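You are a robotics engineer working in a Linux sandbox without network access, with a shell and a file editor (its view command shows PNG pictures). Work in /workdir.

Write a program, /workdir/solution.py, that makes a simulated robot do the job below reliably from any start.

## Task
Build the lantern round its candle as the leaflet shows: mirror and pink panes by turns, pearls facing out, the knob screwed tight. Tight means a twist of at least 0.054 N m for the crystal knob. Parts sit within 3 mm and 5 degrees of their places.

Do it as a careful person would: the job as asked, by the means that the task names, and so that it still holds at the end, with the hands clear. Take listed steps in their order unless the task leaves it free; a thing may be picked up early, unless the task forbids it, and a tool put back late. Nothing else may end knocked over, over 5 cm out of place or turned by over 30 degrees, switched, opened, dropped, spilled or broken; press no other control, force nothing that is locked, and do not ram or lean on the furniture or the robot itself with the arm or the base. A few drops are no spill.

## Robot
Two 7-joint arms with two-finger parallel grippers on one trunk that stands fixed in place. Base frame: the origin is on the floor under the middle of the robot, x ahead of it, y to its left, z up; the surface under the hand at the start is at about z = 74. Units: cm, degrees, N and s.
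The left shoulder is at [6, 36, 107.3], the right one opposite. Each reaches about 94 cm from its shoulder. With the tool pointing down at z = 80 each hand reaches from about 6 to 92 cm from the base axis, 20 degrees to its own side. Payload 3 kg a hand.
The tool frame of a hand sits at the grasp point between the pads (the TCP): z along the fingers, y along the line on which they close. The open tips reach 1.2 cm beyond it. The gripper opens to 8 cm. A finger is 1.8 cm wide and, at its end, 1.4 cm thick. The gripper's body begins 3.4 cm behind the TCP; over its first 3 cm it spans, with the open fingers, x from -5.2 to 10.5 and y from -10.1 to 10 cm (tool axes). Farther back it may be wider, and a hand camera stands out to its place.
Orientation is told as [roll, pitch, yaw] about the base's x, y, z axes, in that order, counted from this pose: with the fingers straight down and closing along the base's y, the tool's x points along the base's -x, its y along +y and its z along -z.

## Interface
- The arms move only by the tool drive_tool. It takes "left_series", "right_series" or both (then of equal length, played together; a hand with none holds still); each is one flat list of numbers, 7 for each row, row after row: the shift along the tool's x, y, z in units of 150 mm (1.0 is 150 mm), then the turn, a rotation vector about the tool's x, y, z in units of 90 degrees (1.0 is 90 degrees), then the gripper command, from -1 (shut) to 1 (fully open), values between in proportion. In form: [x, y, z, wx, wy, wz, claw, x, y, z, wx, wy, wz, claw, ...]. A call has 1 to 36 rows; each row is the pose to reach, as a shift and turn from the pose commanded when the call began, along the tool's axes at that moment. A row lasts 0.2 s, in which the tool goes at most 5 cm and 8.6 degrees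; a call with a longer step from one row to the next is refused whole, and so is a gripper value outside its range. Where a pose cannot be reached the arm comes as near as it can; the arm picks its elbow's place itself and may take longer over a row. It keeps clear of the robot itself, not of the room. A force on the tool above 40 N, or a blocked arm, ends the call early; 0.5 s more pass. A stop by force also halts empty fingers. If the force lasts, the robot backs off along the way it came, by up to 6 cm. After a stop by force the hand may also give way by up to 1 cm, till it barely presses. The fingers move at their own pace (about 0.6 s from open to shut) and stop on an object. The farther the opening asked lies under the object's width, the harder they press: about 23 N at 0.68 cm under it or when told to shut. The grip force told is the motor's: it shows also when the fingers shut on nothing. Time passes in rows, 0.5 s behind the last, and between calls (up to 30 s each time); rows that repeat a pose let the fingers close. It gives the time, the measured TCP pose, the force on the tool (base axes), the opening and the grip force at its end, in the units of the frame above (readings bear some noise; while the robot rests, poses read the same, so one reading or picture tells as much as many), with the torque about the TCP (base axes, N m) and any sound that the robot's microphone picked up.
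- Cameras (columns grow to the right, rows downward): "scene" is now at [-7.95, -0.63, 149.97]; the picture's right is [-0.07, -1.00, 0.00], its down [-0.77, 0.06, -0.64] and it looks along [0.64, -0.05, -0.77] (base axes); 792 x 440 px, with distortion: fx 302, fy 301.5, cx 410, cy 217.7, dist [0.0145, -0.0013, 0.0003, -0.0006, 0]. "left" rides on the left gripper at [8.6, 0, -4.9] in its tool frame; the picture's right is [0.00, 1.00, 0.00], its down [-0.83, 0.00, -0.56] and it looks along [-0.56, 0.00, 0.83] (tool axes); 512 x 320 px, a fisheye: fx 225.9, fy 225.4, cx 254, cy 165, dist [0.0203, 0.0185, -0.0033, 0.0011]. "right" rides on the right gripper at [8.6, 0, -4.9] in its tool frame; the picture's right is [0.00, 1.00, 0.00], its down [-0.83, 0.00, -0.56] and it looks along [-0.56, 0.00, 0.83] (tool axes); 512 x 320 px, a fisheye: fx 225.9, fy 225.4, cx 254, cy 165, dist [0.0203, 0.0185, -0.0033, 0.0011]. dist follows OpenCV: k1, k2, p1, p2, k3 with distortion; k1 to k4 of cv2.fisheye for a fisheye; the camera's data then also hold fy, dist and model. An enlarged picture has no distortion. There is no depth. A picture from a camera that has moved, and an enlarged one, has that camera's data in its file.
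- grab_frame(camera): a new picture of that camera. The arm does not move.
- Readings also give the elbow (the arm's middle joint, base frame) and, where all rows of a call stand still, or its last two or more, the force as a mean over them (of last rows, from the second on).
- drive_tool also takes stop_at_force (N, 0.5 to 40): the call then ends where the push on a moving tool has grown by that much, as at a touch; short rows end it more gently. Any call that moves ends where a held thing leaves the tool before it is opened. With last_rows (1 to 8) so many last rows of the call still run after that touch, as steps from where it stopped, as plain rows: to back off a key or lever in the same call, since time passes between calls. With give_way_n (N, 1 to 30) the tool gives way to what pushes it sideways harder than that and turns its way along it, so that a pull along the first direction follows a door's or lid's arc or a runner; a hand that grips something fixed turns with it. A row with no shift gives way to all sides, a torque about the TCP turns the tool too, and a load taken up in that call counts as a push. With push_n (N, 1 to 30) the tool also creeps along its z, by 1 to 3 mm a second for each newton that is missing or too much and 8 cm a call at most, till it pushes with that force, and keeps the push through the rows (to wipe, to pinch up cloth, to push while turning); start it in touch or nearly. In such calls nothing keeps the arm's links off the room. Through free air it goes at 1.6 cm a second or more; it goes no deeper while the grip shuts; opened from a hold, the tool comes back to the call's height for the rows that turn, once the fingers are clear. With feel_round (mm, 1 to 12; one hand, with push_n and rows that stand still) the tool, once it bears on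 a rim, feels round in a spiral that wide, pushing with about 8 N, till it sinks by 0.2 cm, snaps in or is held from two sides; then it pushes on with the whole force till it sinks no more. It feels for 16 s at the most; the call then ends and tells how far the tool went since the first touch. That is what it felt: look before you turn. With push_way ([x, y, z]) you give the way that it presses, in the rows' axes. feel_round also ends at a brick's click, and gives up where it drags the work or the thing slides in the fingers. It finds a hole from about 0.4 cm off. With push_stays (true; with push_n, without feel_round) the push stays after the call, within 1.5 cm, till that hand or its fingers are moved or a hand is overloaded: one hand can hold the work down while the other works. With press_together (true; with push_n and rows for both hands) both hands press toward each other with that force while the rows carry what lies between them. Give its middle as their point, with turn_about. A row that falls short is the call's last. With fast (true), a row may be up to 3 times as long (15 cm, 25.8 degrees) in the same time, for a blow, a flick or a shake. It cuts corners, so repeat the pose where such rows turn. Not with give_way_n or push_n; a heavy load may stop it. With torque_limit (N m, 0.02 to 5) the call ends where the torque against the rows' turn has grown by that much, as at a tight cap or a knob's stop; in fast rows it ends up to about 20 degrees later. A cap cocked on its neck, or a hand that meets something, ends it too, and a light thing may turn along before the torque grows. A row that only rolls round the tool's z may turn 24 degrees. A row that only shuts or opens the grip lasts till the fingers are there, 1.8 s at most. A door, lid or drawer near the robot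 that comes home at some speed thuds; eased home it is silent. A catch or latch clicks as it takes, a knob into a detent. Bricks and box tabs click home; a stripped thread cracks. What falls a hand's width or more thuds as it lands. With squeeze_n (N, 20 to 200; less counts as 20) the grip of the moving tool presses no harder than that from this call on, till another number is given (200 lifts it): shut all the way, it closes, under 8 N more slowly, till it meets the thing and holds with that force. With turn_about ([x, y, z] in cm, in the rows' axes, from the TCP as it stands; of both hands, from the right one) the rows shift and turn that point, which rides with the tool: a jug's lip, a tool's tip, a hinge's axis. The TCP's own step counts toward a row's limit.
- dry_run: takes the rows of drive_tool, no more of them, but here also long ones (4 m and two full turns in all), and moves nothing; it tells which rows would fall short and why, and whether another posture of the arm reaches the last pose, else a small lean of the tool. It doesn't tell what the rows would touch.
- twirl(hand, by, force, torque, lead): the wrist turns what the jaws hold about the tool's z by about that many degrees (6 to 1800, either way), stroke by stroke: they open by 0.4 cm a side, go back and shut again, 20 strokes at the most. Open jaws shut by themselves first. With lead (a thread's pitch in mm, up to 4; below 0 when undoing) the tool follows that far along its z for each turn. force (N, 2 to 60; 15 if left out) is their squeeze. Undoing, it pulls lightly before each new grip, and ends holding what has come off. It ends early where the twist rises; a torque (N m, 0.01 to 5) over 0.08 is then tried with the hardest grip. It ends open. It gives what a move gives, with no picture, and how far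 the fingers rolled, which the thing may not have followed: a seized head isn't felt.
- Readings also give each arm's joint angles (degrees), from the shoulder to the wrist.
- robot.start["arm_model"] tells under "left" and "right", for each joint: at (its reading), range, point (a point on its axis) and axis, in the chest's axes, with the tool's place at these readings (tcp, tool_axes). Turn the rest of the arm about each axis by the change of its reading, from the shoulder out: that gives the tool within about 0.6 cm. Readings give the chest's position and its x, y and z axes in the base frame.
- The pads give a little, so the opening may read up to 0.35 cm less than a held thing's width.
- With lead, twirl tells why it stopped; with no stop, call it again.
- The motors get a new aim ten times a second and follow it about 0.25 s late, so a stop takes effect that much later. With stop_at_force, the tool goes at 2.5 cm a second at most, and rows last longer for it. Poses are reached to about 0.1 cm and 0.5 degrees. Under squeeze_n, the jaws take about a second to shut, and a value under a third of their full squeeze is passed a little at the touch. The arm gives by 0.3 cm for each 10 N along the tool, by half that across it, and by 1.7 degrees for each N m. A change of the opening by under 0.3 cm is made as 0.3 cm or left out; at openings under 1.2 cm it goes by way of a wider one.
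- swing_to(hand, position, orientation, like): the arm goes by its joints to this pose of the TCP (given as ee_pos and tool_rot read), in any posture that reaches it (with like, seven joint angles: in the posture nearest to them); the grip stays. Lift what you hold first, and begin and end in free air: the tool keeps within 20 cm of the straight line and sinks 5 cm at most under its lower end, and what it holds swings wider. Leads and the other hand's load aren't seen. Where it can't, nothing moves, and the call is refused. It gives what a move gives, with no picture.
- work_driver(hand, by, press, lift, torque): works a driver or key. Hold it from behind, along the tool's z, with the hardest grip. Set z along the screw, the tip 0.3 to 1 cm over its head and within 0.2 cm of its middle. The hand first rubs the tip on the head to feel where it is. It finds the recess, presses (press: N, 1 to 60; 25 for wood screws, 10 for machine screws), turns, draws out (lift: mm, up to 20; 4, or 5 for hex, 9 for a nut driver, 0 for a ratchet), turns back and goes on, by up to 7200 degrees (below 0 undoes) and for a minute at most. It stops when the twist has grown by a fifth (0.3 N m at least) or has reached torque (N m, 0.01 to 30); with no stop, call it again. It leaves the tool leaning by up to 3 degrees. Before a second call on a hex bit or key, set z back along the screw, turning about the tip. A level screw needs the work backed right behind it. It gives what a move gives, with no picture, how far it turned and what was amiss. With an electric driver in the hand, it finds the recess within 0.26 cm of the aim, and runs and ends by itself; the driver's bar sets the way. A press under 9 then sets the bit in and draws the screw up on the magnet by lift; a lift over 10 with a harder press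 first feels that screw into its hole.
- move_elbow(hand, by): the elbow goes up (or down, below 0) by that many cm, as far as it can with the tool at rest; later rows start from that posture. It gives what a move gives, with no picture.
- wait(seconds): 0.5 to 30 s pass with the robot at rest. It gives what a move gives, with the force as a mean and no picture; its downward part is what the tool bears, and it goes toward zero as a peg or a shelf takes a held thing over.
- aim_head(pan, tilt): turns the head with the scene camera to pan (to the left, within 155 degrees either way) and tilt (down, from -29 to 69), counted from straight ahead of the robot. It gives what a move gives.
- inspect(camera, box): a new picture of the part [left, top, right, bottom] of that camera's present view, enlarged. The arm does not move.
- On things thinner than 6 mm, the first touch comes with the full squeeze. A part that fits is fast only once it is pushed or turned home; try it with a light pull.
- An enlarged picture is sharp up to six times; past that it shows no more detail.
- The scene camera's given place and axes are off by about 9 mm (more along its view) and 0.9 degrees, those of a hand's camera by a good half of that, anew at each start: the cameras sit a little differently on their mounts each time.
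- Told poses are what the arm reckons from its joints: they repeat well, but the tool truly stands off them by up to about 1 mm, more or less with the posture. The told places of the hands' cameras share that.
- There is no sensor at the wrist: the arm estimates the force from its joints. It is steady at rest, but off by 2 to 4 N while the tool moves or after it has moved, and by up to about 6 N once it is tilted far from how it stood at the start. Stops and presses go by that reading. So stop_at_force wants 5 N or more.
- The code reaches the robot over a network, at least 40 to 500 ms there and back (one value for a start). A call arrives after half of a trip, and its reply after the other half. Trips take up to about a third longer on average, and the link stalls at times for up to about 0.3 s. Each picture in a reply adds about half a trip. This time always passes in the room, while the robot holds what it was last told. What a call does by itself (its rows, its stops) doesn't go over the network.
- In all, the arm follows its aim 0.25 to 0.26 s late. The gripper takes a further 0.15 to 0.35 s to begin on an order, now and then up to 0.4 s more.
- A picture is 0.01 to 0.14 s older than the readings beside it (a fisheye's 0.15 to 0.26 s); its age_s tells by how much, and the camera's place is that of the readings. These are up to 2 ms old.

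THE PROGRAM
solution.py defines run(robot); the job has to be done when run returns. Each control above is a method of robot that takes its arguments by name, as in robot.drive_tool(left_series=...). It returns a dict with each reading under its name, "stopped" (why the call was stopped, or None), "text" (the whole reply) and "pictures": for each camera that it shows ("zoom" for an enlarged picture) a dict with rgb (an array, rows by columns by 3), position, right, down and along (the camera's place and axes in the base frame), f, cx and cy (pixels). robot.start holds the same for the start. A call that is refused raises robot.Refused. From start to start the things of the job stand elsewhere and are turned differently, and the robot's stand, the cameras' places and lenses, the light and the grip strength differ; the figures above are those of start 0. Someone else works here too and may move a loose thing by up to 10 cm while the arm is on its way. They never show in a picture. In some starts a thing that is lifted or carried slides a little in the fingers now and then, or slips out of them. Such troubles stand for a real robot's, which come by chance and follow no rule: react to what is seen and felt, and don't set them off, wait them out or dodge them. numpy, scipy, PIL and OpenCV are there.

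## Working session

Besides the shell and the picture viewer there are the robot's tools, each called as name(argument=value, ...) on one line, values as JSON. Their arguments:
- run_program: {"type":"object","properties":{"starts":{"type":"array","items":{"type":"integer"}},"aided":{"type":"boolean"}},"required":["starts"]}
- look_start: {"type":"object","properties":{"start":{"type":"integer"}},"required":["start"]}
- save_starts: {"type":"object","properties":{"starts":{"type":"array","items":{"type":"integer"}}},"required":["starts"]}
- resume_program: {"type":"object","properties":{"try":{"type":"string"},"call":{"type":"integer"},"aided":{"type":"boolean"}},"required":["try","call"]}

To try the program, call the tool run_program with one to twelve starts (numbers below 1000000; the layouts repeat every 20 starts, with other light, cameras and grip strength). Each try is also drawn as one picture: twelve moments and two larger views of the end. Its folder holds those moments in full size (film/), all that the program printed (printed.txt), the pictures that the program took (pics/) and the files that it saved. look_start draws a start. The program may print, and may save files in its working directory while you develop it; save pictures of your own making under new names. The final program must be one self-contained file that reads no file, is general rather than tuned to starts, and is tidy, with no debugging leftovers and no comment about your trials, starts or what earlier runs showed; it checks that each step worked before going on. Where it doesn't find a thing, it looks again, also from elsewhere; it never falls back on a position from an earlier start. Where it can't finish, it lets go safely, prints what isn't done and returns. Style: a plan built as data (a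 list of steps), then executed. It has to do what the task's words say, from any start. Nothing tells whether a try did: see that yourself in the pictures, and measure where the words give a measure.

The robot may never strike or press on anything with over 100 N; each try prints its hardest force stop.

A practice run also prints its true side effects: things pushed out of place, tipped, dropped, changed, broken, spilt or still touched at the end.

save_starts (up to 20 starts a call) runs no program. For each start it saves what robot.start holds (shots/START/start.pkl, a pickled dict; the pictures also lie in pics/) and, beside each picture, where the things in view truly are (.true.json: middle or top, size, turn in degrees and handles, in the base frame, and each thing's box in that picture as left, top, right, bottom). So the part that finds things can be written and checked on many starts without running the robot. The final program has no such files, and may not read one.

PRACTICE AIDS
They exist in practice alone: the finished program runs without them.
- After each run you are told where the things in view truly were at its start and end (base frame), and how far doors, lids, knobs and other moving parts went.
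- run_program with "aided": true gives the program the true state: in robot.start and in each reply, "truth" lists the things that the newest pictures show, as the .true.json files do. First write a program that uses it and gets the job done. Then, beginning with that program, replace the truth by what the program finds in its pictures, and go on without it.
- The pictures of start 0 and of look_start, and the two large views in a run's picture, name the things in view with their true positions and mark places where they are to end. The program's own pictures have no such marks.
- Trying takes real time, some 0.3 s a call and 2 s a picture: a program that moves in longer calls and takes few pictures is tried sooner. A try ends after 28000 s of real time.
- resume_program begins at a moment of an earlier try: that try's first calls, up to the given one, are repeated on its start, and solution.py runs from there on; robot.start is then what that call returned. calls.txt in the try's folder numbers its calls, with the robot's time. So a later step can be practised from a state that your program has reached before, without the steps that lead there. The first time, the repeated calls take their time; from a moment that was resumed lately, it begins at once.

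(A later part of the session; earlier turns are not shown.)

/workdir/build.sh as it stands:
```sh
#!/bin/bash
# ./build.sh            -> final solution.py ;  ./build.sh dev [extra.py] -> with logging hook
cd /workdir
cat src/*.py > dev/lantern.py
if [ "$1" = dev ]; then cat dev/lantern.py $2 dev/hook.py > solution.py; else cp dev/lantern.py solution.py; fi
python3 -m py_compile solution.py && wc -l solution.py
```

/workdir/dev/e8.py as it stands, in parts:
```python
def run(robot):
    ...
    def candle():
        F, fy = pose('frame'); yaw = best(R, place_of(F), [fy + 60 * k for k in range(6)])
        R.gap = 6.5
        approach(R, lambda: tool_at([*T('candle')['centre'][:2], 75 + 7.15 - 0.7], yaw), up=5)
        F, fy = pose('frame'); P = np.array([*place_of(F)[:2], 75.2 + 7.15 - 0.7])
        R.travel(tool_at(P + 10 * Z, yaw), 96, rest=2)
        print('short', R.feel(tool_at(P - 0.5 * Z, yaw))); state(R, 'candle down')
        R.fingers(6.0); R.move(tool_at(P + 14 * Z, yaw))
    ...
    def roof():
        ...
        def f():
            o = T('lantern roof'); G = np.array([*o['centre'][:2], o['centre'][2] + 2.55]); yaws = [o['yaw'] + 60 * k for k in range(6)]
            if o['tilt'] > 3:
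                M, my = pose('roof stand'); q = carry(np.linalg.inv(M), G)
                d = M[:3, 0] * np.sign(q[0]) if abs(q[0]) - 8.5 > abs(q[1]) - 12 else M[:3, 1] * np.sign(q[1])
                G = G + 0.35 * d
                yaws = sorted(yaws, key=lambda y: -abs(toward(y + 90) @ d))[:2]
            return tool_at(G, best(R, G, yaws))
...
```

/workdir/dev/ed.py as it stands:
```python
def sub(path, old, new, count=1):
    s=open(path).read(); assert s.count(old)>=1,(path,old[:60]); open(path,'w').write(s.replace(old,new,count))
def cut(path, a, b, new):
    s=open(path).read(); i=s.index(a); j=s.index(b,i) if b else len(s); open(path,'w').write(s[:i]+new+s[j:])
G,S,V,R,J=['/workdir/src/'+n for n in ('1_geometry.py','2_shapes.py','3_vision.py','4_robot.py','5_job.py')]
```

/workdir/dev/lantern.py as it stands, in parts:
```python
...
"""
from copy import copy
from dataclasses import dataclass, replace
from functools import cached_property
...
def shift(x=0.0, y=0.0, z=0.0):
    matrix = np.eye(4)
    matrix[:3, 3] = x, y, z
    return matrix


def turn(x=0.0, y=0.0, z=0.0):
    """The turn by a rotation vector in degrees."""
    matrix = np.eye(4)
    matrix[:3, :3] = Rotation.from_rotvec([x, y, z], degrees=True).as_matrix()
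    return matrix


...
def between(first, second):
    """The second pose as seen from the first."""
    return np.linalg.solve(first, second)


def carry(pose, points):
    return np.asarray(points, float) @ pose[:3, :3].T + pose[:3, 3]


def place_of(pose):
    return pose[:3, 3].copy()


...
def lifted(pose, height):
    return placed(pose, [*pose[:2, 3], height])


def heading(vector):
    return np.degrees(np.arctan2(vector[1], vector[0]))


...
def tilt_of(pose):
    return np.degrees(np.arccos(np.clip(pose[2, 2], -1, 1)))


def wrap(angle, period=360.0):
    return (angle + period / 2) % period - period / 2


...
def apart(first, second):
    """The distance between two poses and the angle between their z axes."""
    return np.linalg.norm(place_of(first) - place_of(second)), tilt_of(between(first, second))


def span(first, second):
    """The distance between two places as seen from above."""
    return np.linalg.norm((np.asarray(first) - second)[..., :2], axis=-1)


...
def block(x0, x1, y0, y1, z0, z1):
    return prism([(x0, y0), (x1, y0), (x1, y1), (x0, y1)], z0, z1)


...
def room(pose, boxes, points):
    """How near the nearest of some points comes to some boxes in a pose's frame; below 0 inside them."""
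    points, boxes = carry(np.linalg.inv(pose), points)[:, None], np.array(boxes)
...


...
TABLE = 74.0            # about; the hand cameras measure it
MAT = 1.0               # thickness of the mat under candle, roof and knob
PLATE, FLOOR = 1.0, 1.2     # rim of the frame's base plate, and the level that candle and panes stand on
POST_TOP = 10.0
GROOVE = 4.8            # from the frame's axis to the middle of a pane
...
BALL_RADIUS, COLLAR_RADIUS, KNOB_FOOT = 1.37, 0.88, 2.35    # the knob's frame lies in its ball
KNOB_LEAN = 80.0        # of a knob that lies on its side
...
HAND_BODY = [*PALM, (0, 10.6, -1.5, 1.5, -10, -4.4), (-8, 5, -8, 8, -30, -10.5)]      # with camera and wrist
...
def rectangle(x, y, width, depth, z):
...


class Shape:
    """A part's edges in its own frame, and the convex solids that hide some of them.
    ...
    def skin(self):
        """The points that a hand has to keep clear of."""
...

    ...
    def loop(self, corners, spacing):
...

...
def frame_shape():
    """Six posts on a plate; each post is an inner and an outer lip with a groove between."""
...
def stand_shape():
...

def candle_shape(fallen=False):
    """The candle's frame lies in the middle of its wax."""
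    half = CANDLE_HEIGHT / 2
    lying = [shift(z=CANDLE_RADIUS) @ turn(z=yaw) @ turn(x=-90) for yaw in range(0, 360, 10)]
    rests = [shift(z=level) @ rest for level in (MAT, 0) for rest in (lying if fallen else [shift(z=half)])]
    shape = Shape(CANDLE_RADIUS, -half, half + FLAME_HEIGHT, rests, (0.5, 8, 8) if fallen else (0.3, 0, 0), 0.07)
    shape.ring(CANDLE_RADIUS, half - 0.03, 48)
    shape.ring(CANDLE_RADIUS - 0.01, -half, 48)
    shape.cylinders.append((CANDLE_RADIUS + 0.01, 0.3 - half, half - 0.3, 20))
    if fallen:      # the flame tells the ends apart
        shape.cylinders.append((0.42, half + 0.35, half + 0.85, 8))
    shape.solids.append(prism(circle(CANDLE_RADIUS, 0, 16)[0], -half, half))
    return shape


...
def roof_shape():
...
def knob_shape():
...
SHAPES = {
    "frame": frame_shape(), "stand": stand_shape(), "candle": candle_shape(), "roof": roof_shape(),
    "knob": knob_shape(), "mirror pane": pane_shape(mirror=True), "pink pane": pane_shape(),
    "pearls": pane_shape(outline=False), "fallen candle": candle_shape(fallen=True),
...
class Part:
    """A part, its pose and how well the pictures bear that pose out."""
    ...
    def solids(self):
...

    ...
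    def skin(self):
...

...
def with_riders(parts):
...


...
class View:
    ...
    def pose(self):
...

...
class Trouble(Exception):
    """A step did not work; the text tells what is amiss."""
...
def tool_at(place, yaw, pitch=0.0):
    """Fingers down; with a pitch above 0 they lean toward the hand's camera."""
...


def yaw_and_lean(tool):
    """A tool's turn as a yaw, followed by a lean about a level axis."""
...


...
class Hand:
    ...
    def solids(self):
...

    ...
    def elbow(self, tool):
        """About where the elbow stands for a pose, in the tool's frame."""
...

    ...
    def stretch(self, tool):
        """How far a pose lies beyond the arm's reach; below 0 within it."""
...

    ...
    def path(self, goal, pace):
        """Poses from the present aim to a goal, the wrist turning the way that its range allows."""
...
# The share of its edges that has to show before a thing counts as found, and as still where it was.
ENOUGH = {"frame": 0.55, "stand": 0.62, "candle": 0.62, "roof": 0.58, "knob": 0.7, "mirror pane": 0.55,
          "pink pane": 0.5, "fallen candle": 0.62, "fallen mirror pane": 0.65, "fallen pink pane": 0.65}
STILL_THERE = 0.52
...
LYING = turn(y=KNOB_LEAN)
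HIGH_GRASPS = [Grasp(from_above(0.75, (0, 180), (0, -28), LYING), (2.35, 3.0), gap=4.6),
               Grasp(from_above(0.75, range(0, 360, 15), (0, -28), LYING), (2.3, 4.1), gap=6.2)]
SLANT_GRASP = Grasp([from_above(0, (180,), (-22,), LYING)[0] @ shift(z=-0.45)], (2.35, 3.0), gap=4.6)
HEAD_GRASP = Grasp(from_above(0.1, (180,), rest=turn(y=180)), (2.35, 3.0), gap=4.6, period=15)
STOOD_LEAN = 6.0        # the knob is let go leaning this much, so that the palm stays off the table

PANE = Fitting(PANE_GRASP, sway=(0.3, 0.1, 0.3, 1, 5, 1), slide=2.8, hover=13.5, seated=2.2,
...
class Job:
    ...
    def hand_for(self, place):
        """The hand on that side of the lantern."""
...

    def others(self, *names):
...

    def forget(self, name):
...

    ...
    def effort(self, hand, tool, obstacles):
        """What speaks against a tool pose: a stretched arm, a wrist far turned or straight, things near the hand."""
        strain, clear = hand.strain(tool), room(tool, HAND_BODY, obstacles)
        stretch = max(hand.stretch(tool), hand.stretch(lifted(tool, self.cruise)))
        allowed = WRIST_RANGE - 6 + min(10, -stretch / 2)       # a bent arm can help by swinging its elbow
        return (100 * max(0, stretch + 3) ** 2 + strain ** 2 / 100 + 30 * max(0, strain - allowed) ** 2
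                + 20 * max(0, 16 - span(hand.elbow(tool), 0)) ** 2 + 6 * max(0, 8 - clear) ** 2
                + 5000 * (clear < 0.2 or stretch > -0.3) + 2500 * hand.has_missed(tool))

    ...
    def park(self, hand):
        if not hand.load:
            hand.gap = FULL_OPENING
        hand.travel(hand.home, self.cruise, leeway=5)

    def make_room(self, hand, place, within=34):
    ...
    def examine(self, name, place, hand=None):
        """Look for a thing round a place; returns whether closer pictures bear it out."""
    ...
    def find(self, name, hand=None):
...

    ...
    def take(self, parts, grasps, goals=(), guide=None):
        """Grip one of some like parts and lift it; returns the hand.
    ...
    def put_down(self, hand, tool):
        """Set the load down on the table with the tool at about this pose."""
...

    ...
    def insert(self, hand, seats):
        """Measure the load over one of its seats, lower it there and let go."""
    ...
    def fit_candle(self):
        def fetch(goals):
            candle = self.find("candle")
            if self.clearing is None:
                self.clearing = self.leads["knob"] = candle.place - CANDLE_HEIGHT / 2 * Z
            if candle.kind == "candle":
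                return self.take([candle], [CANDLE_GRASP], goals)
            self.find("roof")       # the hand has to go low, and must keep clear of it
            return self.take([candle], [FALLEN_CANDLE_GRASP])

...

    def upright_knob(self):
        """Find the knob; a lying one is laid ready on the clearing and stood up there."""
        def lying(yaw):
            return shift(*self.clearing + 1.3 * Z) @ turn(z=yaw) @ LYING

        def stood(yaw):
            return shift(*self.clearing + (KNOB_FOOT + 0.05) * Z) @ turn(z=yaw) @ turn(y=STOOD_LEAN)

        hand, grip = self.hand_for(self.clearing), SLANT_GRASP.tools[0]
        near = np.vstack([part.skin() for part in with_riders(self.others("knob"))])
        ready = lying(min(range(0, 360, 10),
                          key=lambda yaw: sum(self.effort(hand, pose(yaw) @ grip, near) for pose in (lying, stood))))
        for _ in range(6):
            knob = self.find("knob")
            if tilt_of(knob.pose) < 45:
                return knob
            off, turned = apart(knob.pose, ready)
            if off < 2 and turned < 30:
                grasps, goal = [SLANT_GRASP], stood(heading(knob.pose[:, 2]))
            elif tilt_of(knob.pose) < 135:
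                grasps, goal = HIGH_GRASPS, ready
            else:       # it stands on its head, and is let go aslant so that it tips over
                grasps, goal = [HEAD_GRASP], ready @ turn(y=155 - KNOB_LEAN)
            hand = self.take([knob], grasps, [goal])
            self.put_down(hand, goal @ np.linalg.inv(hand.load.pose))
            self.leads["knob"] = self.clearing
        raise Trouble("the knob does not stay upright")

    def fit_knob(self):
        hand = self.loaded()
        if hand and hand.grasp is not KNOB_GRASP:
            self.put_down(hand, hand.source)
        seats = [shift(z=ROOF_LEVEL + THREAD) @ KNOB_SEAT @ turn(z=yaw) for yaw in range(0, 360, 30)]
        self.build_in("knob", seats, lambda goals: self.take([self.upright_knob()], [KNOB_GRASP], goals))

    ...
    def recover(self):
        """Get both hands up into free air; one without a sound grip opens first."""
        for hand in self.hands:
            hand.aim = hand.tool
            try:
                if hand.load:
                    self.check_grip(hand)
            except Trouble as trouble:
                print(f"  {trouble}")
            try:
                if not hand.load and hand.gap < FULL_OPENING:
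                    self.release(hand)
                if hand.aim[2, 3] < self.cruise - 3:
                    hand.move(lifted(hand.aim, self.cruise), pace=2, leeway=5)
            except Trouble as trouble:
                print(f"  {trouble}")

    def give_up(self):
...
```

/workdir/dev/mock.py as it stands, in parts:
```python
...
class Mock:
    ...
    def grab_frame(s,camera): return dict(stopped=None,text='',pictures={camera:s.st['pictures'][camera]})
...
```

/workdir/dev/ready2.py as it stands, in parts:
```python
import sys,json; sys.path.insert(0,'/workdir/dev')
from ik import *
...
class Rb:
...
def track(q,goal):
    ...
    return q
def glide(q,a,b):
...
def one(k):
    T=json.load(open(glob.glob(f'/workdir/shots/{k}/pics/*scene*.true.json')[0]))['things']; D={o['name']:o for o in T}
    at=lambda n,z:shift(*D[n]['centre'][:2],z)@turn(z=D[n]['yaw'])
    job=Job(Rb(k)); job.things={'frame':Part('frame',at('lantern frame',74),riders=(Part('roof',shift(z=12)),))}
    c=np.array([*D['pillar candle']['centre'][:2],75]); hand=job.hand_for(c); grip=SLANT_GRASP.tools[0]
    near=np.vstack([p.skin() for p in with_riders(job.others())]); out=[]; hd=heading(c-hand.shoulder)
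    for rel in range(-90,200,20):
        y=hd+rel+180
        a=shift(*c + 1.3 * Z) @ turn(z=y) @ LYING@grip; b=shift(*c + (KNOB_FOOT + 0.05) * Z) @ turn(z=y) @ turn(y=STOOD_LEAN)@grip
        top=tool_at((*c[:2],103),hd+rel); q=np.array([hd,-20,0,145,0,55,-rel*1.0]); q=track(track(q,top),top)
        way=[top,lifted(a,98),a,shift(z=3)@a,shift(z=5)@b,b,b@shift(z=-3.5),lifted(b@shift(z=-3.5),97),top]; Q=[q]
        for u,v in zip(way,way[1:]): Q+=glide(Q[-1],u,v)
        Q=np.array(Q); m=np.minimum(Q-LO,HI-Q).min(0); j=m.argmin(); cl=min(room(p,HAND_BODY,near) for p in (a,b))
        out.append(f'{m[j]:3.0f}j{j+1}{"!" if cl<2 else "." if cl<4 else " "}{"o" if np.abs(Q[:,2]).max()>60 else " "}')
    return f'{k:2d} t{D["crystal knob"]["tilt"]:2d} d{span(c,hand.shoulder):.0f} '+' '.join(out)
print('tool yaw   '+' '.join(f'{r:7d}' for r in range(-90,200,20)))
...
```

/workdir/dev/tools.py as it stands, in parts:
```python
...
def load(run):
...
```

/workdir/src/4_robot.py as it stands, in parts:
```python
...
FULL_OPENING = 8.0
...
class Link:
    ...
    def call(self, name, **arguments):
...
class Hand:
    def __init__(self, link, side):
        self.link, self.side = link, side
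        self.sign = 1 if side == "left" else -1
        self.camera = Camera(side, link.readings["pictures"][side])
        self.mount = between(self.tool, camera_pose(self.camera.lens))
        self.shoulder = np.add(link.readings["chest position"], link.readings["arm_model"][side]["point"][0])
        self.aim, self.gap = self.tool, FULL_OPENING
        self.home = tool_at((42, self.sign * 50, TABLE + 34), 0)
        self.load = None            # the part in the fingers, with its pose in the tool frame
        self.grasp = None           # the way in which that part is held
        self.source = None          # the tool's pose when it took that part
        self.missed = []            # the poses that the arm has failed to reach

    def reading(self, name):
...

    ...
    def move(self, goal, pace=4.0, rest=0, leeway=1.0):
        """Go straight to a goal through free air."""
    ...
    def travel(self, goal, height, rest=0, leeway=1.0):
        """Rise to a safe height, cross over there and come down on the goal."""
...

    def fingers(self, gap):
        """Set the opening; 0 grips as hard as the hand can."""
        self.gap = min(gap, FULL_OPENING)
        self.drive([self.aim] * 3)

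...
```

```bash
cd /workdir && python3 - <<'EOF'
import sys; sys.path.insert(0,'dev')
from ed import *
sub(J,'''+ 20 * max(0, 16 - span(hand.elbow(tool), 0)) ** 2 + 6 * max(0, 8 - clear) ** 2
''','''+ (180 - tilt_of(tool)) * max(0, 18 - span(hand.elbow(tool), 0)) ** 2 + 6 * max(0, 8 - clear) ** 2
''')
sub(J,'''        """What speaks against a tool pose: a stretched arm, a wrist far turned or straight, things near the hand."""
''','''        """What speaks against a tool pose: the arm stretched, the wrist far turned, the hand leaning into line
        with the forearm or near something, a failure there before."""
''')
sub(S,'''def candle_shape(''','''def mat_shape():
    shape = Shape(14.7, 0, MAT, [turn(z=yaw) for yaw in range(0, 180, 4)], (0.1, 0, 4), 0.1)
    for z in (0, MAT):
        shape.loop(rectangle(0, 0, 17, 24, z), 0.6)
    shape.solids.append(block(-8.5, 8.5, -12, 12, 0, MAT))
    return shape


def candle_shape(''')
sub(S,'''MAT = 1.0               # thickness of the mat under candle, roof and knob
''','''MAT = 1.0               # thickness of the mat under candle, roof and knob
MAT_SPOTS = [(4, 7.5), (4, 2), (0, 0), (-4, -2), (-4, -7.5)]        # clear of its edges and of the knob's peg
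''')
sub(S,'''    "frame": frame_shape(), "stand": stand_shape(), "candle": candle_shape(), "roof": roof_shape(),
    "knob": knob_shape(), "mirror pane"''','''    "frame": frame_shape(), "stand": stand_shape(), "mat": mat_shape(), "candle": candle_shape(),
    "roof": roof_shape(), "knob": knob_shape(), "mirror pane"''')
sub(J,'''ENOUGH = {"frame": 0.55, "stand": 0.62, "candle": 0.62, "roof": 0.58, "knob": 0.7, "mirror pane": 0.55,
''','''ENOUGH = {"frame": 0.55, "stand": 0.62, "mat": 0.55, "candle": 0.62, "roof": 0.58, "knob": 0.7, "mirror pane": 0.55,
''')
sub(J,'''STOOD_LEAN = 6.0        # the knob is let go leaning this much, so that the palm stays off the table
''','''LAID = shift(z=1.3) @ LYING
STOOD = shift(z=KNOB_FOOT + 0.05) @ turn(y=6)       # it is let go leaning, so that the palm stays off the mat
''')
sub(J,'self.clearing = self.leads["knob"] = candle.place','self.clearing = self.leads["knob"] = self.leads["mat"] = candle.place')
cut(J,'    def upright_knob(self):','    def fit_knob(self):','''    def knob_spot(self):
        """The place and the way round on the mat at which a lying knob is most easily stood up."""
        mat = self.find("mat")
        self.forget("mat")
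        hand, grip = self.hand_for(mat.place), SLANT_GRASP.tools[0]
        near = np.vstack([part.skin() for part in with_riders(self.others("knob"))])
        spots = [mat.pose @ shift(*spot, MAT) @ turn(z=yaw) for spot in MAT_SPOTS for yaw in range(0, 360, 10)]
        return min(spots, key=lambda spot: sum(self.effort(hand, spot @ pose @ grip, near) for pose in (LAID, STOOD)))

    def upright_knob(self):
        """Find the knob; a lying one is laid ready on the mat and stood up there."""
        spot = None
        for _ in range(6):
            knob = self.find("knob")
            if tilt_of(knob.pose) < 45:
                return knob
            spot = self.knob_spot() if spot is None else spot
            off, turned = apart(knob.pose, spot @ LAID)
            if off < 2 and turned < 30:
                grasps, goal = [SLANT_GRASP], shift(*place_of(spot)) @ turn(z=heading(knob.pose[:, 2])) @ STOOD
            elif tilt_of(knob.pose) < 135:
                grasps, goal = HIGH_GRASPS, spot @ LAID
            else:       # it stands on its head, and is let go aslant so that it tips over
                grasps, goal = [HEAD_GRASP], spot @ LAID @ turn(y=155 - KNOB_LEAN)
            hand = self.take([knob], grasps, [goal])
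            self.put_down(hand, goal @ np.linalg.inv(hand.load.pose))
            self.leads["knob"] = place_of(spot)
        raise Trouble("the knob does not stay upright")

''')
EOF
sed -n '/^SHAPES/,/^}/p' src/2_shapes.py; cat src/*.py > dev/lantern.py; cat > dev/ready3.py <<'EOF'
import sys; sys.path.insert(0,'/workdir/dev')
src=open('/workdir/dev/ready2.py').read(); exec(src[:src.index('def one')])
for k in range(20):
    T=json.load(open(glob.glob(f'/workdir/shots/{k}/pics/*scene*.true.json')[0]))['things']; D={o['name']:o for o in T}
    at=lambda n,z:shift(*D[n]['centre'][:2],z)@turn(z=D[n]['yaw'])
    job=Job(Rb(k)); job.things={'frame':Part('frame',at('lantern frame',74),riders=(Part('roof',shift(z=12)),))}
    mat=Part('mat',at('roof stand',74)); job.find=lambda n:mat; hand=job.hand_for(mat.place); grip=SLANT_GRASP.tools[0]
    near=np.vstack([p.skin() for p in with_riders(job.others())]); out=[]
    for again in range(2):
        spot=job.knob_spot(); c=place_of(spot); a,b=spot@LAID@grip,spot@STOOD@grip; hd=heading(c-hand.shoulder); rel=wrap(yaw_and_lean(a)[0]-hd-45)+45
        top=tool_at((*c[:2],103),hd+rel); q=np.array([hd,-20,0,145,0,55,-rel*1.0]); q=track(track(q,top),top)
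        way=[top,lifted(a,98),a,shift(z=3)@a,shift(z=5)@b,b,b@shift(z=-3.5),lifted(b@shift(z=-3.5),97),top]; Q=[q]
        for u,v in zip(way,way[1:]): Q+=glide(Q[-1],u,v)
        Q=np.array(Q); m=np.minimum(Q-LO,HI-Q).min(0); j=m.argmin(); cl=min(room(p,HAND_BODY,near) for p in (a,b))
        out.append(f'{place_of(between(mat.pose,spot))[:2].round(1)} d{span(c,hand.shoulder):.0f} yaw {rel:4.0f} margin {m[j]:3.0f}j{j+1} j3 {np.abs(Q[:,2]).max():3.0f} j5 {np.abs(Q[:,4]).max():3.0f} j6 {Q[:,5].min():3.0f} clear {cl:2.0f} str {hand.stretch(b):3.0f} wrist {carry(b,(0,0,-30)).round()}')
        hand.missed.append(a)
    kn=place_of(between(mat.pose,at('crystal knob',75)))[:2].round(1)
    print(f'{k:2d} t{D["crystal knob"]["tilt"]:2d} {kn}',' || '.join(out))
EOF
python3 dev/ready3.py
```

```text
SHAPES = {
    "frame": frame_shape(), "stand": stand_shape(), "mat": mat_shape(), "candle": candle_shape(),
    "roof": roof_shape(), "knob": knob_shape(), "mirror pane": pane_shape(mirror=True), "pink pane": pane_shape(),
    "pearls": pane_shape(outline=False), "fallen candle": candle_shape(fallen=True),
    "fallen mirror pane": fallen_pane_shape(mirror=True), "fallen pink pane": fallen_pane_shape(),
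}
 0 t80 [ 7.9 -8.3] [4. 2.] d47 yaw  144 margin   2j6 j3 136 j5  18 j6 -31 clear  8 str -39 wrist [ 34. -22.  96.] || [-4.  -7.5] d38 yaw  123 margin -11j1 j3 165 j5  38 j6  -6 clear  7 str -44 wrist [ 27. -12.  96.]
 1 t80 [ 5.5 -8.9] [4.  7.5] d59 yaw   44 margin  32j2 j3  29 j5  46 j6  11 clear  6 str  -5 wrist [ 81. -13.  96.] || [4. 2.] d54 yaw  144 margin   8j6 j3 111 j5  15 j6 -25 clear  8 str -33 wrist [ 39. -19.  96.]
 2 t80 [ 1.8 -5.3] [4.  7.5] d54 yaw   64 margin  41j4 j3  43 j5  55 j6  20 clear 11 str -15 wrist [ 73. -23.  96.] || [4. 2.] d49 yaw   66 margin  32j4 j3  57 j5  65 j6  20 clear  9 str -20 wrist [ 68. -25.  96.]
 3 t80 [ 5.8 -8.9] [4.  7.5] d60 yaw   49 margin  34j2 j3  30 j5  45 j6  14 clear  6 str  -6 wrist [78. -7. 96.] || [4.  7.5] d60 yaw  139 margin  19j6 j3  82 j5  16 j6 -14 clear  7 str -27 wrist [ 45. -14.  96.]
 4 t80 [ 6.7 -7.9] [4. 2.] d46 yaw  134 margin  10j4 j3 144 j5  25 j6 -17 clear  8 str -39 wrist [ 33. -16.  96.] || [4.  7.5] d51 yaw  144 margin   5j6 j3 124 j5  16 j6 -28 clear  8 str -35 wrist [ 36. -19.  96.]
 5 t 0 [ 5.  -7.5] [4.  7.5] d60 yaw   49 margin  34j2 j3  30 j5  45 j6  14 clear  7 str  -6 wrist [ 80. -14.  96.] || [4.  7.5] d60 yaw  149 margin   6j6 j3  80 j5  18 j6 -27 clear  8 str -28 wrist [ 44. -22.  96.]
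 6 t80 [ 2.4 -7.7] [-4.  -7.5] d52 yaw  111 margin  20j1 j3 117 j5  33 j6  17 clear  8 str -29 wrist [35.  4. 96.] || [4. 2.] d58 yaw  123 margin  35j2 j3  81 j5  28 j6   6 clear  8 str -26 wrist [44. -4. 96.]
 7 t80 [ 1.7 -3.2] [4. 2.] d41 yaw  127 margin  -5j1 j3 156 j5  32 j6 -10 clear  8 str -42 wrist [ 27. -11.  96.] || [-4.  -7.5] d35 yaw  101 margin -34j1 j3 168 j5  61 j6   9 clear  7 str -41 wrist [21. -0. 96.]
 8 t80 [ 7.1 -6.8] [4.  7.5] d60 yaw   54 margin  35j2 j3  31 j5  43 j6  17 clear  7 str  -6 wrist [ 80. -16.  96.] || [4. 2.] d55 yaw   54 margin  40j4 j3  39 j5  58 j6  15 clear  4 str -12 wrist [ 75. -17.  96.]
 9 t 0 [ 5.  -7.5] [4.  7.5] d62 yaw   54 margin  31j2 j3  29 j5  39 j6  17 clear  9 str  -5 wrist [ 80. -10.  96.] || [4. 2.] d56 yaw   54 margin  41j2 j3  36 j5  54 j6  15 clear  6 str -10 wrist [ 74. -10.  96.]
10 t80 [ 7.6 -5.4] [4.  7.5] d55 yaw   53 margin  40j4 j3  39 j5  59 j6  14 clear  7 str -11 wrist [ 74. -12.  96.] || [4.  7.5] d55 yaw  143 margin  10j6 j3 106 j5  15 j6 -23 clear  8 str -32 wrist [ 40. -19.  96.]
11 t 0 [ 5.  -7.5] [4. 2.] d46 yaw  146 margin  -2j6 j3 139 j5  18 j6 -35 clear  7 str -40 wrist [ 33. -26.  96.] || [-4.  -7.5] d36 yaw  125 margin -13j1 j3 172 j5  39 j6  -9 clear  7 str -46 wrist [ 27. -15.  96.]
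12 t80 [ 4.3 -4. ] [4. 2.] d47 yaw  169 margin -155j7 j3  46 j5 198 j6 -67 clear  7 str -39 wrist [ 30. -34.  96.] || [4.  7.5] d53 yaw   58 margin  37j4 j3  46 j5  62 j6  17 clear  3 str -15 wrist [ 73. -22.  96.]
13 t 0 [ 5.1 -7.5] [4.  7.5] d65 yaw  127 margin  33j2 j3  72 j5  28 j6   6 clear  9 str -21 wrist [ 54. -12.  96.] || [4. 2.] d60 yaw  115 margin  40j2 j3  70 j5  34 j6  19 clear  7 str -23 wrist [52. -7. 96.]
14 t 0 [ 5.  -7.5] [4. 2.] d61 yaw  149 margin   8j6 j3  76 j5  17 j6 -25 clear  7 str -27 wrist [ 47. -24.  96.] || [-4.  -7.5] d51 yaw  132 margin  20j4 j3 128 j5  22 j6 -12 clear  6 str -34 wrist [ 39. -14.  96.]
15 t80 [ 4.2 -5.9] [4.  7.5] d52 yaw   59 margin  35j4 j3  48 j5  64 j6  18 clear  7 str -16 wrist [ 69. -13.  96.] || [4.  7.5] d52 yaw  149 margin  -1j6 j3 120 j5  15 j6 -34 clear  8 str -35 wrist [ 37. -23.  96.]
16 t 0 [ 4.9 -7.5] [-4.  -7.5] d51 yaw  102 margin  29j1 j3 124 j5  38 j6  21 clear  8 str -28 wrist [46. -3. 96.] || [4. 2.] d60 yaw  121 margin  36j2 j3  76 j5  31 j6  10 clear  7 str -24 wrist [ 52. -13.  96.]
17 t80 [ 3.8 -5. ] [4.  7.5] d57 yaw   53 margin  40j2 j3  34 j5  51 j6  15 clear  5 str  -9 wrist [ 76. -10.  96.] || [4. 2.] d52 yaw  153 margin  -7j6 j3 115 j5  18 j6 -40 clear  8 str -35 wrist [ 35. -23.  96.]
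18 t80 [ 5.6 -6. ] [4. 2.] d56 yaw  152 margin  -1j6 j3  99 j5  13 j6 -34 clear  7 str -32 wrist [ 39. -20.  96.] || [4.  7.5] d61 yaw  162 margin  -8j6 j3  68 j5  21 j6 -41 clear  7 str -27 wrist [ 43. -23.  96.]
19 t80 [ 1.7 -8.2] [-4.  -7.5] d48 yaw   98 margin  13j1 j3 136 j5  44 j6  19 clear  9 str -29 wrist [42. -0. 96.] || [4. 2.] d58 yaw  116 margin  39j2 j3  77 j5  33 j6  15 clear  8 str -25 wrist [49. -8. 96.]
```

```bash
cd /workdir && python3 - <<'EOF'
import sys; sys.path.insert(0,'dev')
from ed import *
sub(J,'''        """The place and the way round on the mat at which a lying knob is most easily stood up."""
''','''        """The place and the way round on the mat at which a lying knob is most easily stood up.

        The hand comes to lean far over in that, which the wrist allows best inward and across the arm.
        """
''')
sub(J,'''        spots = [mat.pose @ shift(*spot, MAT) @ turn(z=yaw) for spot in MAT_SPOTS for yaw in range(0, 360, 10)]
''','''        spots = [shift(*place) @ turn(z=heading(hand.shoulder - place) - hand.sign * across)
                 for place in carry(mat.pose, MAT_SPOTS) for across in range(20, 91, 10)]
''')
sub(S,'MAT_SPOTS = [(4, 7.5), (4, 2), (0, 0), (-4, -2), (-4, -7.5)]        # clear of its edges and of the knob\'s peg',
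 'MAT_SPOTS = [(x, y, MAT) for x, y in ((4, 7.5), (4, 2), (-4, -2), (-4, -7.5))]      # clear of its edges and its peg')
EOF
cat src/*.py > dev/lantern.py; python3 dev/ready3.py | sed 's/wrist//g; s/margin/m/g; s/clear/c/g' | cut -c1-210
```

```text
 0 t80 [ 7.9 -8.3] [-4.  -7.5] d38 yaw   90 m  -3j1 j3 157 j5  66 j6  13 c  3 str -36  [39. -5. 96.] || [4.  7.5] d53 yaw   50 m  36j4 j3  42 j5  66 j6  13 c  3 str -13  [ 74. -17.  96.]
 1 t80 [ 5.5 -8.9] [4.  7.5] d59 yaw   50 m  35j2 j3  31 j5  46 j6  14 c  6 str  -6  [ 79. -12.  96.] || [-4.  -7.5] d46 yaw   90 m  10j1 j3 139 j5  53 j6  20 c  2 str -29  [44.  0. 96.]
 2 t80 [ 1.8 -5.3] [4.  7.5] d54 yaw   60 m  40j4 j3  42 j5  57 j6  18 c 12 str -14  [ 74. -24.  96.] || [4. 2.] d49 yaw   70 m  33j4 j3  59 j5  62 j6  21 c  8 str -21  [ 66. -24.  96.]
 3 t80 [ 5.8 -8.9] [4.  7.5] d60 yaw   50 m  34j2 j3  30 j5  45 j6  14 c  6 str  -6  [78. -6. 96.] || [-4.  -7.5] d48 yaw   90 m  33j4 j3  81 j5  50 j6  21 c  1 str -27  [42.  4. 96.]
 4 t80 [ 6.7 -7.9] [4.  7.5] d51 yaw   60 m  35j4 j3  49 j5  65 j6  18 c  6 str -16  [67. -9. 96.] || [4. 2.] d46 yaw   90 m  19j1 j3 140 j5  53 j6  19 c  1 str -29  [49. -7. 96.]
 5 t 0 [ 5.  -7.5] [4.  7.5] d60 yaw   50 m  34j2 j3  30 j5  45 j6  14 c  7 str  -6  [ 80. -14.  96.] || [4. 2.] d54 yaw   50 m  38j4 j3  39 j5  62 j6  13 c  4 str -11  [ 74. -13.  96.]
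 6 t80 [ 2.4 -7.7] [-4.  -7.5] d52 yaw   90 m  42j4 j3  64 j5  43 j6  25 c  6 str -23  [42.  9. 96.] || [-4. -2.] d57 yaw   90 m  47j2 j3  50 j5  36 j6  30 c  2 str -19  [48. 10. 96.]
 7 t80 [ 1.7 -3.2] [-4.  -7.5] d35 yaw   90 m -28j1 j3 162 j5  71 j6  11 c  6 str -38  [24.  2. 96.] || [-4. -2.] d40 yaw   90 m -15j1 j3 153 j5  63 j6  14 c  1 str -34  [31.  3. 96.]
 8 t80 [ 7.1 -6.8] [4.  7.5] d60 yaw   50 m  33j2 j3  30 j5  43 j6  14 c  8 str  -5  [ 82. -17.  96.] || [4. 2.] d55 yaw   50 m  40j4 j3  38 j5  60 j6  13 c  5 str -11  [ 76. -18.  96.]
 9 t 0 [ 5.  -7.5] [4.  7.5] d62 yaw   50 m  29j2 j3  28 j5  40 j6  15 c  9 str  -4  [ 81. -10.  96.] || [4. 2.] d56 yaw   50 m  40j2 j3  35 j5  55 j6  13 c  7 str  -9  [ 76. -11.  96.]
10 t80 [ 7.6 -5.4] [4.  7.5] d55 yaw   60 m  41j4 j3  41 j5  55 j6  18 c  4 str -13  [ 71. -10.  96.] || [-4.  -7.5] d42 yaw   90 m  -2j1 j3 150 j5  60 j6  16 c  1 str -32  [39. -0. 96.]
11 t 0 [ 5.  -7.5] [4.  7.5] d51 yaw   60 m  35j4 j3  49 j5  65 j6  18 c  1 str -16  [ 71. -21.  96.] || [-4.  -7.5] d36 yaw   90 m  -0j1 j3 160 j5  70 j6  11 c  2 str -38  [40. -9. 96.]
12 t80 [ 4.3 -4. ] [4.  7.5] d53 yaw   60 m  37j4 j3  46 j5  61 j6  18 c  3 str -15  [ 72. -21.  96.] || [4. 2.] d47 yaw   50 m  25j4 j3  54 j5  85 j6  15 c  2 str -18  [ 70. -24.  96.]
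13 t 0 [ 5.1 -7.5] [4.  7.5] d65 yaw   90 m  40j2 j3  41 j5  29 j6  37 c  2 str -12  [68. -6. 96.] || [4. 2.] d60 yaw   40 m  28j2 j3  27 j5  44 j6   8 c  3 str  -4  [81. -9. 96.]
14 t 0 [ 5.  -7.5] [4. 2.] d61 yaw   40 m  22j2 j3  26 j5  40 j6   9 c  5 str  -2  [ 86. -21.  96.] || [4.  7.5] d67 yaw   60 m  19j2 j3  27 j5  30 j6  25 c  3 str  -2  [ 85. -14.  96.]
15 t80 [ 4.2 -5.9] [4.  7.5] d52 yaw   60 m  36j4 j3  48 j5  64 j6  18 c  7 str -16  [ 69. -13.  96.] || [4. 2.] d46 yaw   90 m  23j1 j3 139 j5  53 j6  20 c  0 str -29  [ 51. -10.  96.]
16 t 0 [ 4.9 -7.5] [-4.  -7.5] d51 yaw   90 m  39j4 j3  72 j5  45 j6  24 c  5 str -25  [51. -2. 96.] || [4. 2.] d60 yaw   40 m  29j2 j3  27 j5  44 j6   8 c  3 str  -4  [ 83. -16.  96.]
17 t80 [ 3.8 -5. ] [4.  7.5] d57 yaw   50 m  39j2 j3  33 j5  52 j6  13 c  6 str  -8  [ 77. -11.  96.] || [4. 2.] d52 yaw   50 m  34j4 j3  44 j5  70 j6  14 c  4 str -14  [ 72. -12.  96.]
18 t80 [ 5.6 -6. ] [4.  7.5] d61 yaw   50 m  31j2 j3  29 j5  41 j6  15 c  3 str  -5  [79. -7. 96.] || [-4.  -7.5] d47 yaw   90 m  15j1 j3 133 j5  52 j6  20 c  2 str -28  [43.  1. 96.]
19 t80 [ 1.7 -8.2] [4.  7.5] d63 yaw   50 m  24j2 j3  27 j5  36 j6  16 c  6 str  -3  [81. -5. 96.] || [-4.  -7.5] d48 yaw   90 m  34j4 j3  80 j5  50 j6  21 c  7 str -27  [45.  1. 96.]
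```

```bash
cd /workdir && python3 - <<'EOF'
import sys; sys.path.insert(0,'dev')
from ed import *
sub(J,'''        spots = [shift(*place) @ turn(z=heading(hand.shoulder - place) - hand.sign * across)
                 for place in carry(mat.pose, MAT_SPOTS) for across in range(20, 91, 10)]
''','''        far = sorted(carry(mat.pose, MAT_SPOTS), key=lambda place: span(place, hand.shoulder))[2:]
        spots = [shift(*place) @ turn(z=heading(hand.shoulder - place) - hand.sign * across)
                 for place in far for across in range(30, 91, 10)]
''')
sub(J,'max(0, 18 - span(hand.elbow(tool), 0)) ** 2','max(0, 14 - span(hand.elbow(tool), 0)) ** 2')
EOF
cat src/*.py > dev/lantern.py; python3 dev/ready3.py | sed 's/wrist//g; s/margin/m/g; s/clear/c/g' | cut -c1-210
```

```text
 0 t80 [ 7.9 -8.3] [4.  7.5] d53 yaw   40 m  34j4 j3  40 j5  73 j6   7 c  5 str -11  [ 77. -20.  96.] || [4. 2.] d47 yaw   40 m  24j4 j3  50 j5  94 j6  12 c  4 str -16  [ 72. -21.  96.]
 1 t80 [ 5.5 -8.9] [4.  7.5] d59 yaw   40 m  30j2 j3  28 j5  46 j6   8 c  6 str  -4  [ 82. -14.  96.] || [4. 2.] d54 yaw   40 m  36j4 j3  38 j5  68 j6   7 c  4 str -10  [ 77. -14.  96.]
 2 t80 [ 1.8 -5.3] [4.  7.5] d54 yaw   50 m  38j4 j3  40 j5  62 j6  13 c 16 str -11  [ 77. -27.  96.] || [4. 2.] d49 yaw   50 m  29j4 j3  50 j5  79 j6  15 c 14 str -16  [ 73. -29.  96.]
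 3 t80 [ 5.8 -8.9] [4.  7.5] d60 yaw   40 m  29j2 j3  28 j5  44 j6   8 c  7 str  -4  [81. -9. 96.] || [4. 2.] d54 yaw   40 m  37j4 j3  37 j5  66 j6   7 c  5 str  -9  [75. -8. 96.]
 4 t80 [ 6.7 -7.9] [4.  7.5] d51 yaw   50 m  33j4 j3  46 j5  72 j6  14 c  9 str -14  [ 71. -11.  96.] || [4. 2.] d46 yaw   50 m  23j4 j3  57 j5  89 j6  15 c  5 str -19  [ 65. -11.  96.]
 5 t 0 [ 5.  -7.5] [4.  7.5] d60 yaw   40 m  29j2 j3  28 j5  45 j6   8 c 10 str  -4  [ 83. -17.  96.] || [4. 2.] d54 yaw   40 m  36j4 j3  37 j5  67 j6   7 c  6 str  -9  [ 77. -16.  96.]
 6 t80 [ 2.4 -7.7] [4. 2.] d58 yaw   30 m  29j2 j3  29 j5  47 j6   1 c  2 str  -4  [79. -3. 96.] || [4.  7.5] d63 yaw   40 m  18j4 j3  37 j5  35 j6  11 c  2 str  -0  [82. -1. 96.]
 7 t80 [ 1.7 -3.2] [4.  7.5] d47 yaw   40 m  22j4 j3  51 j5  96 j6  12 c  3 str -17  [66. -7. 96.] || [4. 2.] d41 yaw   30 m  10j4 j3  79 j5 115 j6   8 c  2 str -20  [ 63. -10.  96.]
 8 t80 [ 7.1 -6.8] [4.  7.5] d60 yaw   40 m  27j2 j3  27 j5  43 j6   8 c 10 str  -3  [ 85. -20.  96.] || [4. 2.] d55 yaw   40 m  38j4 j3  36 j5  64 j6   7 c  7 str  -9  [ 79. -21.  96.]
 9 t 0 [ 5.  -7.5] [4.  7.5] d62 yaw   50 m  29j2 j3  28 j5  40 j6  15 c  9 str  -4  [ 81. -10.  96.] || [4. 2.] d56 yaw   40 m  37j2 j3  34 j5  57 j6   7 c 10 str  -7  [ 79. -14.  96.]
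10 t80 [ 7.6 -5.4] [4.  7.5] d55 yaw   50 m  39j4 j3  39 j5  60 j6  13 c  7 str -11  [ 75. -13.  96.] || [4. 2.] d49 yaw   50 m  29j4 j3  50 j5  79 j6  15 c  3 str -16  [ 69. -12.  96.]
11 t 0 [ 5.  -7.5] [4.  7.5] d51 yaw   50 m  33j4 j3  46 j5  72 j6  14 c  4 str -14  [ 74. -24.  96.] || [4. 2.] d46 yaw   40 m  21j4 j3  54 j5  98 j6  12 c  4 str -17  [ 71. -28.  96.]
12 t80 [ 4.3 -4. ] [4.  7.5] d53 yaw   40 m  33j4 j3  40 j5  75 j6   8 c  5 str -11  [ 78. -27.  96.] || [4. 2.] d47 yaw   50 m  25j4 j3  54 j5  85 j6  15 c  2 str -18  [ 70. -24.  96.]
13 t 0 [ 5.1 -7.5] [4.  7.5] d65 yaw   90 m  40j2 j3  41 j5  29 j6  37 c  2 str -12  [68. -6. 96.] || [4.  7.5] d65 yaw   50 m -52j4 j3  35 j5  34 j6  18 c  5 str  -1  [ 84. -10.  96.]
14 t 0 [ 5.  -7.5] [4. 2.] d61 yaw   40 m  22j2 j3  26 j5  40 j6   9 c  5 str  -2  [ 86. -21.  96.] || [4.  7.5] d67 yaw   60 m  19j2 j3  27 j5  30 j6  25 c  3 str  -2  [ 85. -14.  96.]
15 t80 [ 4.2 -5.9] [4.  7.5] d52 yaw   50 m  34j4 j3  45 j5  71 j6  14 c  8 str -14  [ 72. -15.  96.] || [4. 2.] d46 yaw   50 m  24j4 j3  56 j5  87 j6  15 c  5 str -19  [ 67. -14.  96.]
16 t 0 [ 4.9 -7.5] [4. 2.] d60 yaw   40 m  29j2 j3  27 j5  44 j6   8 c  3 str  -4  [ 83. -16.  96.] || [4.  7.5] d65 yaw   50 m   3j4 j3  43 j5  32 j6  18 c  2 str  -1  [ 86. -13.  96.]
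17 t80 [ 3.8 -5. ] [4.  7.5] d57 yaw   40 m  35j2 j3  32 j5  53 j6   7 c  8 str  -6  [ 80. -14.  96.] || [4. 2.] d52 yaw   50 m  34j4 j3  44 j5  70 j6  14 c  4 str -14  [ 72. -12.  96.]
18 t80 [ 5.6 -6. ] [4.  7.5] d61 yaw   40 m  23j2 j3  26 j5  40 j6   9 c  4 str  -3  [ 83. -10.  96.] || [4. 2.] d56 yaw   40 m  38j2 j3  35 j5  60 j6   7 c  2 str  -8  [ 77. -11.  96.]
19 t80 [ 1.7 -8.2] [4. 2.] d58 yaw   40 m  34j2 j3  31 j5  51 j6   7 c  7 str  -6  [79. -9. 96.] || [4.  7.5] d63 yaw   50 m  24j2 j3  27 j5  36 j6  16 c  6 str  -3  [81. -5. 96.]
```

```bash
cd /workdir && python3 - <<'EOF'
import sys; sys.path.insert(0,'dev')
from ed import *
sub(R,'''    def fingers(self, gap):''','''    def unwind(self):
        """Where the upper arm or the forearm has rolled far round, swing the arm back to its first posture."""
        if np.abs(self.reading("joint angles"))[[2, 4]].max() > 60:
            with suppress(Trouble):
                self.link.call("swing_to", hand=self.side, position=self.reading("ee_pos"),
                               orientation=self.reading("tool_rot"), like=self.posture)
            self.aim = self.tool

    def fingers(self, gap):''')
sub(R,'''        self.aim, self.gap = self.tool, FULL_OPENING
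''','''        self.aim, self.gap, self.posture = self.tool, FULL_OPENING, self.reading("joint angles")
''')
sub(G,'from copy import copy\n','from contextlib import suppress\nfrom copy import copy\n')
sub(J,'''        if not hand.load:
            hand.gap = FULL_OPENING
        hand.travel(hand.home, self.cruise, leeway=5)
''','''        hand.gap = hand.gap if hand.load else FULL_OPENING
        hand.travel(hand.home, self.cruise, leeway=5)
        if not hand.load:
            hand.unwind()
''')
sub(J,'''                    hand.move(lifted(hand.aim, self.cruise), pace=2, leeway=5)
''','''                    hand.move(lifted(hand.aim, self.cruise), pace=2, leeway=5)
                if hand.missed and not hand.load and hand is not self.fitter:
                    self.park(hand)
''')
EOF
cat dev/hook.py; cat > /tmp/x.py <<'EOF'
def run(robot):
    job = Job(robot); h = job.hands[1]; h.posture = [5.9, 6.7, 4.6, 110.5, -0.6, 62.8, 10.8]
    print(h.reading('joint angles'), h.reading('ee_pos'), h.reading('elbow'))
    h.travel(h.home, job.cruise, leeway=5)
    print(h.reading('joint angles'), h.reading('ee_pos'), h.reading('elbow'))
    job.park(h)
    print(h.reading('joint angles'), h.reading('ee_pos'), h.reading('elbow'), job.link.readings['text'][:300])
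    mat = Part('mat', np.eye(4)); job.leads['mat'] = np.array([41.7, -32.7, 75])
    for hand in job.hands: hand.camera.doubt = 0
    print(job.examine('mat', job.leads['mat']), job.things)
EOF
cat dev/trace.py /tmp/x.py > /tmp/y.py; ./build.sh dev /tmp/y.py; grep -n '^4[12]' runs/023_start112/calls.txt | head -14 | cut -c1-100
```

```text
# ================= development hook
import pickle as _pickle, time as _time, traceback as _tb
_run = run
_LOG = []
class _Proxy:
    def __init__(s, r): s._r = r; s.start = r.start; s.Refused = r.Refused; s.n = 0; s.truth = r.start.get('truth')
    def __getattr__(s, name):
        f = getattr(s._r, name)
        def g(**kw):
            s.n += 1
            r = f(**kw)
            q = {k: v for k, v in r.items() if k != 'pictures'}
            q['pictures'] = {c: {k: (cv2.imencode('.png', v)[1] if k == 'rgb' else v) for k, v in p.items()} for c, p in r.get('pictures', {}).items()}
            _LOG.append((name, kw, q))
            if r.get('truth'): s.truth = r['truth']
            if r.get('stopped') and 'as much as was asked' not in r['stopped']: print(f'   [{s.n}] stopped:', r['stopped'])
            extra = [l for l in r.get('text', '').split('\n') if l and not l.startswith(('time_s', 'left_', 'right_', 'chest', 'head pan', 'left joints allow', 'right joints allow', 'taken')) and 'an f, cx' not in l and 'mean' not in l and 'so far' not in l and l != r.get('stopped')]
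            if extra and name != 'dry_run': print(f'   [{s.n}] {name}:', ' | '.join(extra)[:400])
            return r
        return g
PROXY = None
def run(robot):
    global PROXY
    np.set_printoptions(precision=2, suppress=True, linewidth=170)
    PROXY = _Proxy(robot)
    import sys; _out = sys.stdout; sys.stdout = open('out.txt', 'w', buffering=1)
    try:
        _run(PROXY)
    except Exception:
        print(_tb.format_exc())
    finally:
        _pickle.dump((dict(robot.start), _LOG), open('log.pkl', 'wb')); _pickle.dump(globals().get('_TRACE'), open('trace.pkl', 'wb'))
1798 solution.py
41:41 66.6 s inspect
42:42 70.0 s drive_tool
410:410 684.4 s drive_tool
411:411 686.3 s drive_tool
412:412 687.3 s drive_tool
413:413 690.6 s drive_tool
414:414 692.2 s drive_tool
415:415 693.6 s drive_tool
416:416 695.6 s drive_tool
417:417 696.6 s drive_tool
418:418 699.8 s drive_tool
419:419 702.5 s drive_tool
420:420 703.8 s wait
421:421 704.1 s inspect
```

resume_program(try="023_start112", call=419, aided=true)

```text
start 112: the program ran to its end; ended at 703 s after 0 calls; force stops 0; side effects: none; picture: runs/024_start112/film.png
truly, at the start (base frame, cm): lantern frame middle [54.3, -16.0, 79.0], turned 57.0 degrees; pillar candle middle [41.7, -32.7, 79.3], turned -106.0 degrees; mirror pane middle [54.1, 13.5, 79.9], turned -90.0 degrees; pink pane middle [54.0, 5.5, 79.9], turned -90.0 degrees; mirror pane middle [48.1, 13.5, 79.9], turned -90.0 degrees; pink pane middle [48.0, 5.5, 79.9], turned -90.0 degrees; mirror pane middle [42.1, 13.5, 79.9], turned -90.0 degrees; pink pane middle [42.0, 5.5, 79.9], turned -90.0 degrees; lantern roof middle [57.1, -45.6, 78.8], turned -179.0 degrees; crystal knob middle [46.8, -41.6, 76.2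], turned 27.0 degrees; lantern leaflet middle [78.9, 18.3, 87.3], turned -79.0 degrees; pane stand middle [48.3, 9.5, 75.3], turned -90.0 degrees; roof stand middle [50.6, -37.1, 74.9], turned -87.0 degrees
truly, at the end (base frame, cm): lantern frame middle [54.3, -16.0, 79.0], turned 57.0 degrees; mirror pane middle [58.7, -13.8, 80.5], turned 117.0 degrees; pink pane middle [58.5, -18.7, 80.5], turned 57.0 degrees; mirror pane middle [54.1, -21.0, 80.5], turned -3.0 degrees; pink pane middle [54.6, -11.0, 80.5], turned 177.0 degrees; mirror pane middle [50.1, -13.3, 80.5], turned -123.0 degrees; pink pane middle [49.9, -18.4, 80.5], turned -63.0 degrees; lantern roof middle [54.3, -16.1, 87.0], turned 177.0 degrees; crystal knob middle [42.2, -33.1, 76.2], turned -19.0 degrees; pane stand middle [48.2, 9.5, 75.3], turned -90.0 degrees; roof stand middle [50.6, -37.1, 74.9], turned -87.0 degrees; lantern leaflet middle [78.9, 18.3, 87.3], turned -79.0 degrees
```

```bash
cd /workdir && cat runs/024_start112/out.txt; grep -n "robot.start\|readings\[" src/*.py | head
```

```text
Traceback (most recent call last):
  File "solution.py", line 1794, in run
    _run(PROXY)
    ~~~~^^^^^^^
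  File "solution.py", line 1756, in run
    job = Job(robot); h = job.hands[1]; h.posture = [5.9, 6.7, 4.6, 110.5, -0.6, 62.8, 10.8]
  File "solution.py", line 1060, in __init__
    self.hands = [Hand(self.link, side) for side in ("left", "right")]
                  ~~~~^^^^^^^^^^^^^^^^^
  File "solution.py", line 822, in __init__
    self.camera = Camera(side, link.readings["pictures"][side])
                               ~~~~~~~~~~~~~~~~~~~~~~~~~^^^^^^
KeyError: 'left'

src/4_robot.py:36:        self.robot, self.readings = robot, robot.start
src/4_robot.py:52:        self.camera = Camera(side, link.readings["pictures"][side])
src/4_robot.py:54:        self.shoulder = np.add(link.readings["chest position"], link.readings["arm_model"][side]["point"][0])
src/4_robot.py:63:        return self.link.readings[f"{self.side}_{name}"]
```

```bash
cd /workdir && python3 - <<'EOF'
s=open('/tmp/x.py').read()
s=s.replace("    job = Job(robot);","""    st = dict(robot.start); st['pictures'] = {c: robot.grab_frame(camera=c)['pictures'][c] for c in ('left', 'right')}
    st['arm_model'] = {'left': {'point': [[6, 36, 0]]}, 'right': {'point': [[6, -36, 0]]}}; st['chest position'] = [0, 0, 107.29]
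    robot.start = st
    job = Job(robot);""")
open('/tmp/x.py','w').write(s)
EOF
cp /tmp/x.py dev/x_resume.py; cat dev/trace.py /tmp/x.py > /tmp/y.py; ./build.sh dev /tmp/y.py
```

```text
1801 solution.py
```

resume_program(try="023_start112", call=419, aided=true)

```text
start 112: the program ran to its end; ended at 733 s after 17 calls; force stops 0; side effects: none; picture: runs/025_start112/film.png
truly, at the start (base frame, cm): lantern frame middle [54.3, -16.0, 79.0], turned 57.0 degrees; pillar candle middle [41.7, -32.7, 79.3], turned -106.0 degrees; mirror pane middle [54.1, 13.5, 79.9], turned -90.0 degrees; pink pane middle [54.0, 5.5, 79.9], turned -90.0 degrees; mirror pane middle [48.1, 13.5, 79.9], turned -90.0 degrees; pink pane middle [48.0, 5.5, 79.9], turned -90.0 degrees; mirror pane middle [42.1, 13.5, 79.9], turned -90.0 degrees; pink pane middle [42.0, 5.5, 79.9], turned -90.0 degrees; lantern roof middle [57.1, -45.6, 78.8], turned -179.0 degrees; crystal knob middle [46.8, -41.6, 76.2], turned 27.0 degrees; lantern leaflet middle [78.9, 18.3, 87.3], turned -79.0 degrees; pane stand middle [48.3, 9.5, 75.3], turned -90.0 degrees; roof stand middle [50.6, -37.1, 74.9], turned -87.0 degrees
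truly, at the end (base frame, cm): lantern frame middle [54.3, -16.0, 79.0], turned 57.0 degrees; pink pane middle [58.5, -18.7, 80.5], turned 57.0 degrees; mirror pane middle [54.1, -21.0, 80.5], turned -3.0 degrees; pink pane middle [54.6, -11.0, 80.5], turned 177.0 degrees; mirror pane middle [50.1, -13.3, 80.5], turned -123.0 degrees; pink pane middle [49.9, -18.4, 80.5], turned -63.0 degrees; lantern roof middle [54.3, -16.1, 87.0], turned 177.0 degrees; crystal knob middle [42.2, -33.1, 76.2], turned -19.0 degrees; roof stand middle [50.6, -37.1, 74.9], turned -87.0 degrees; pane stand middle [48.2, 9.5, 75.3], turned -90.0 degrees; lantern leaflet middle [78.9, 18.3, 87.3], turned -79.0 degrees
```

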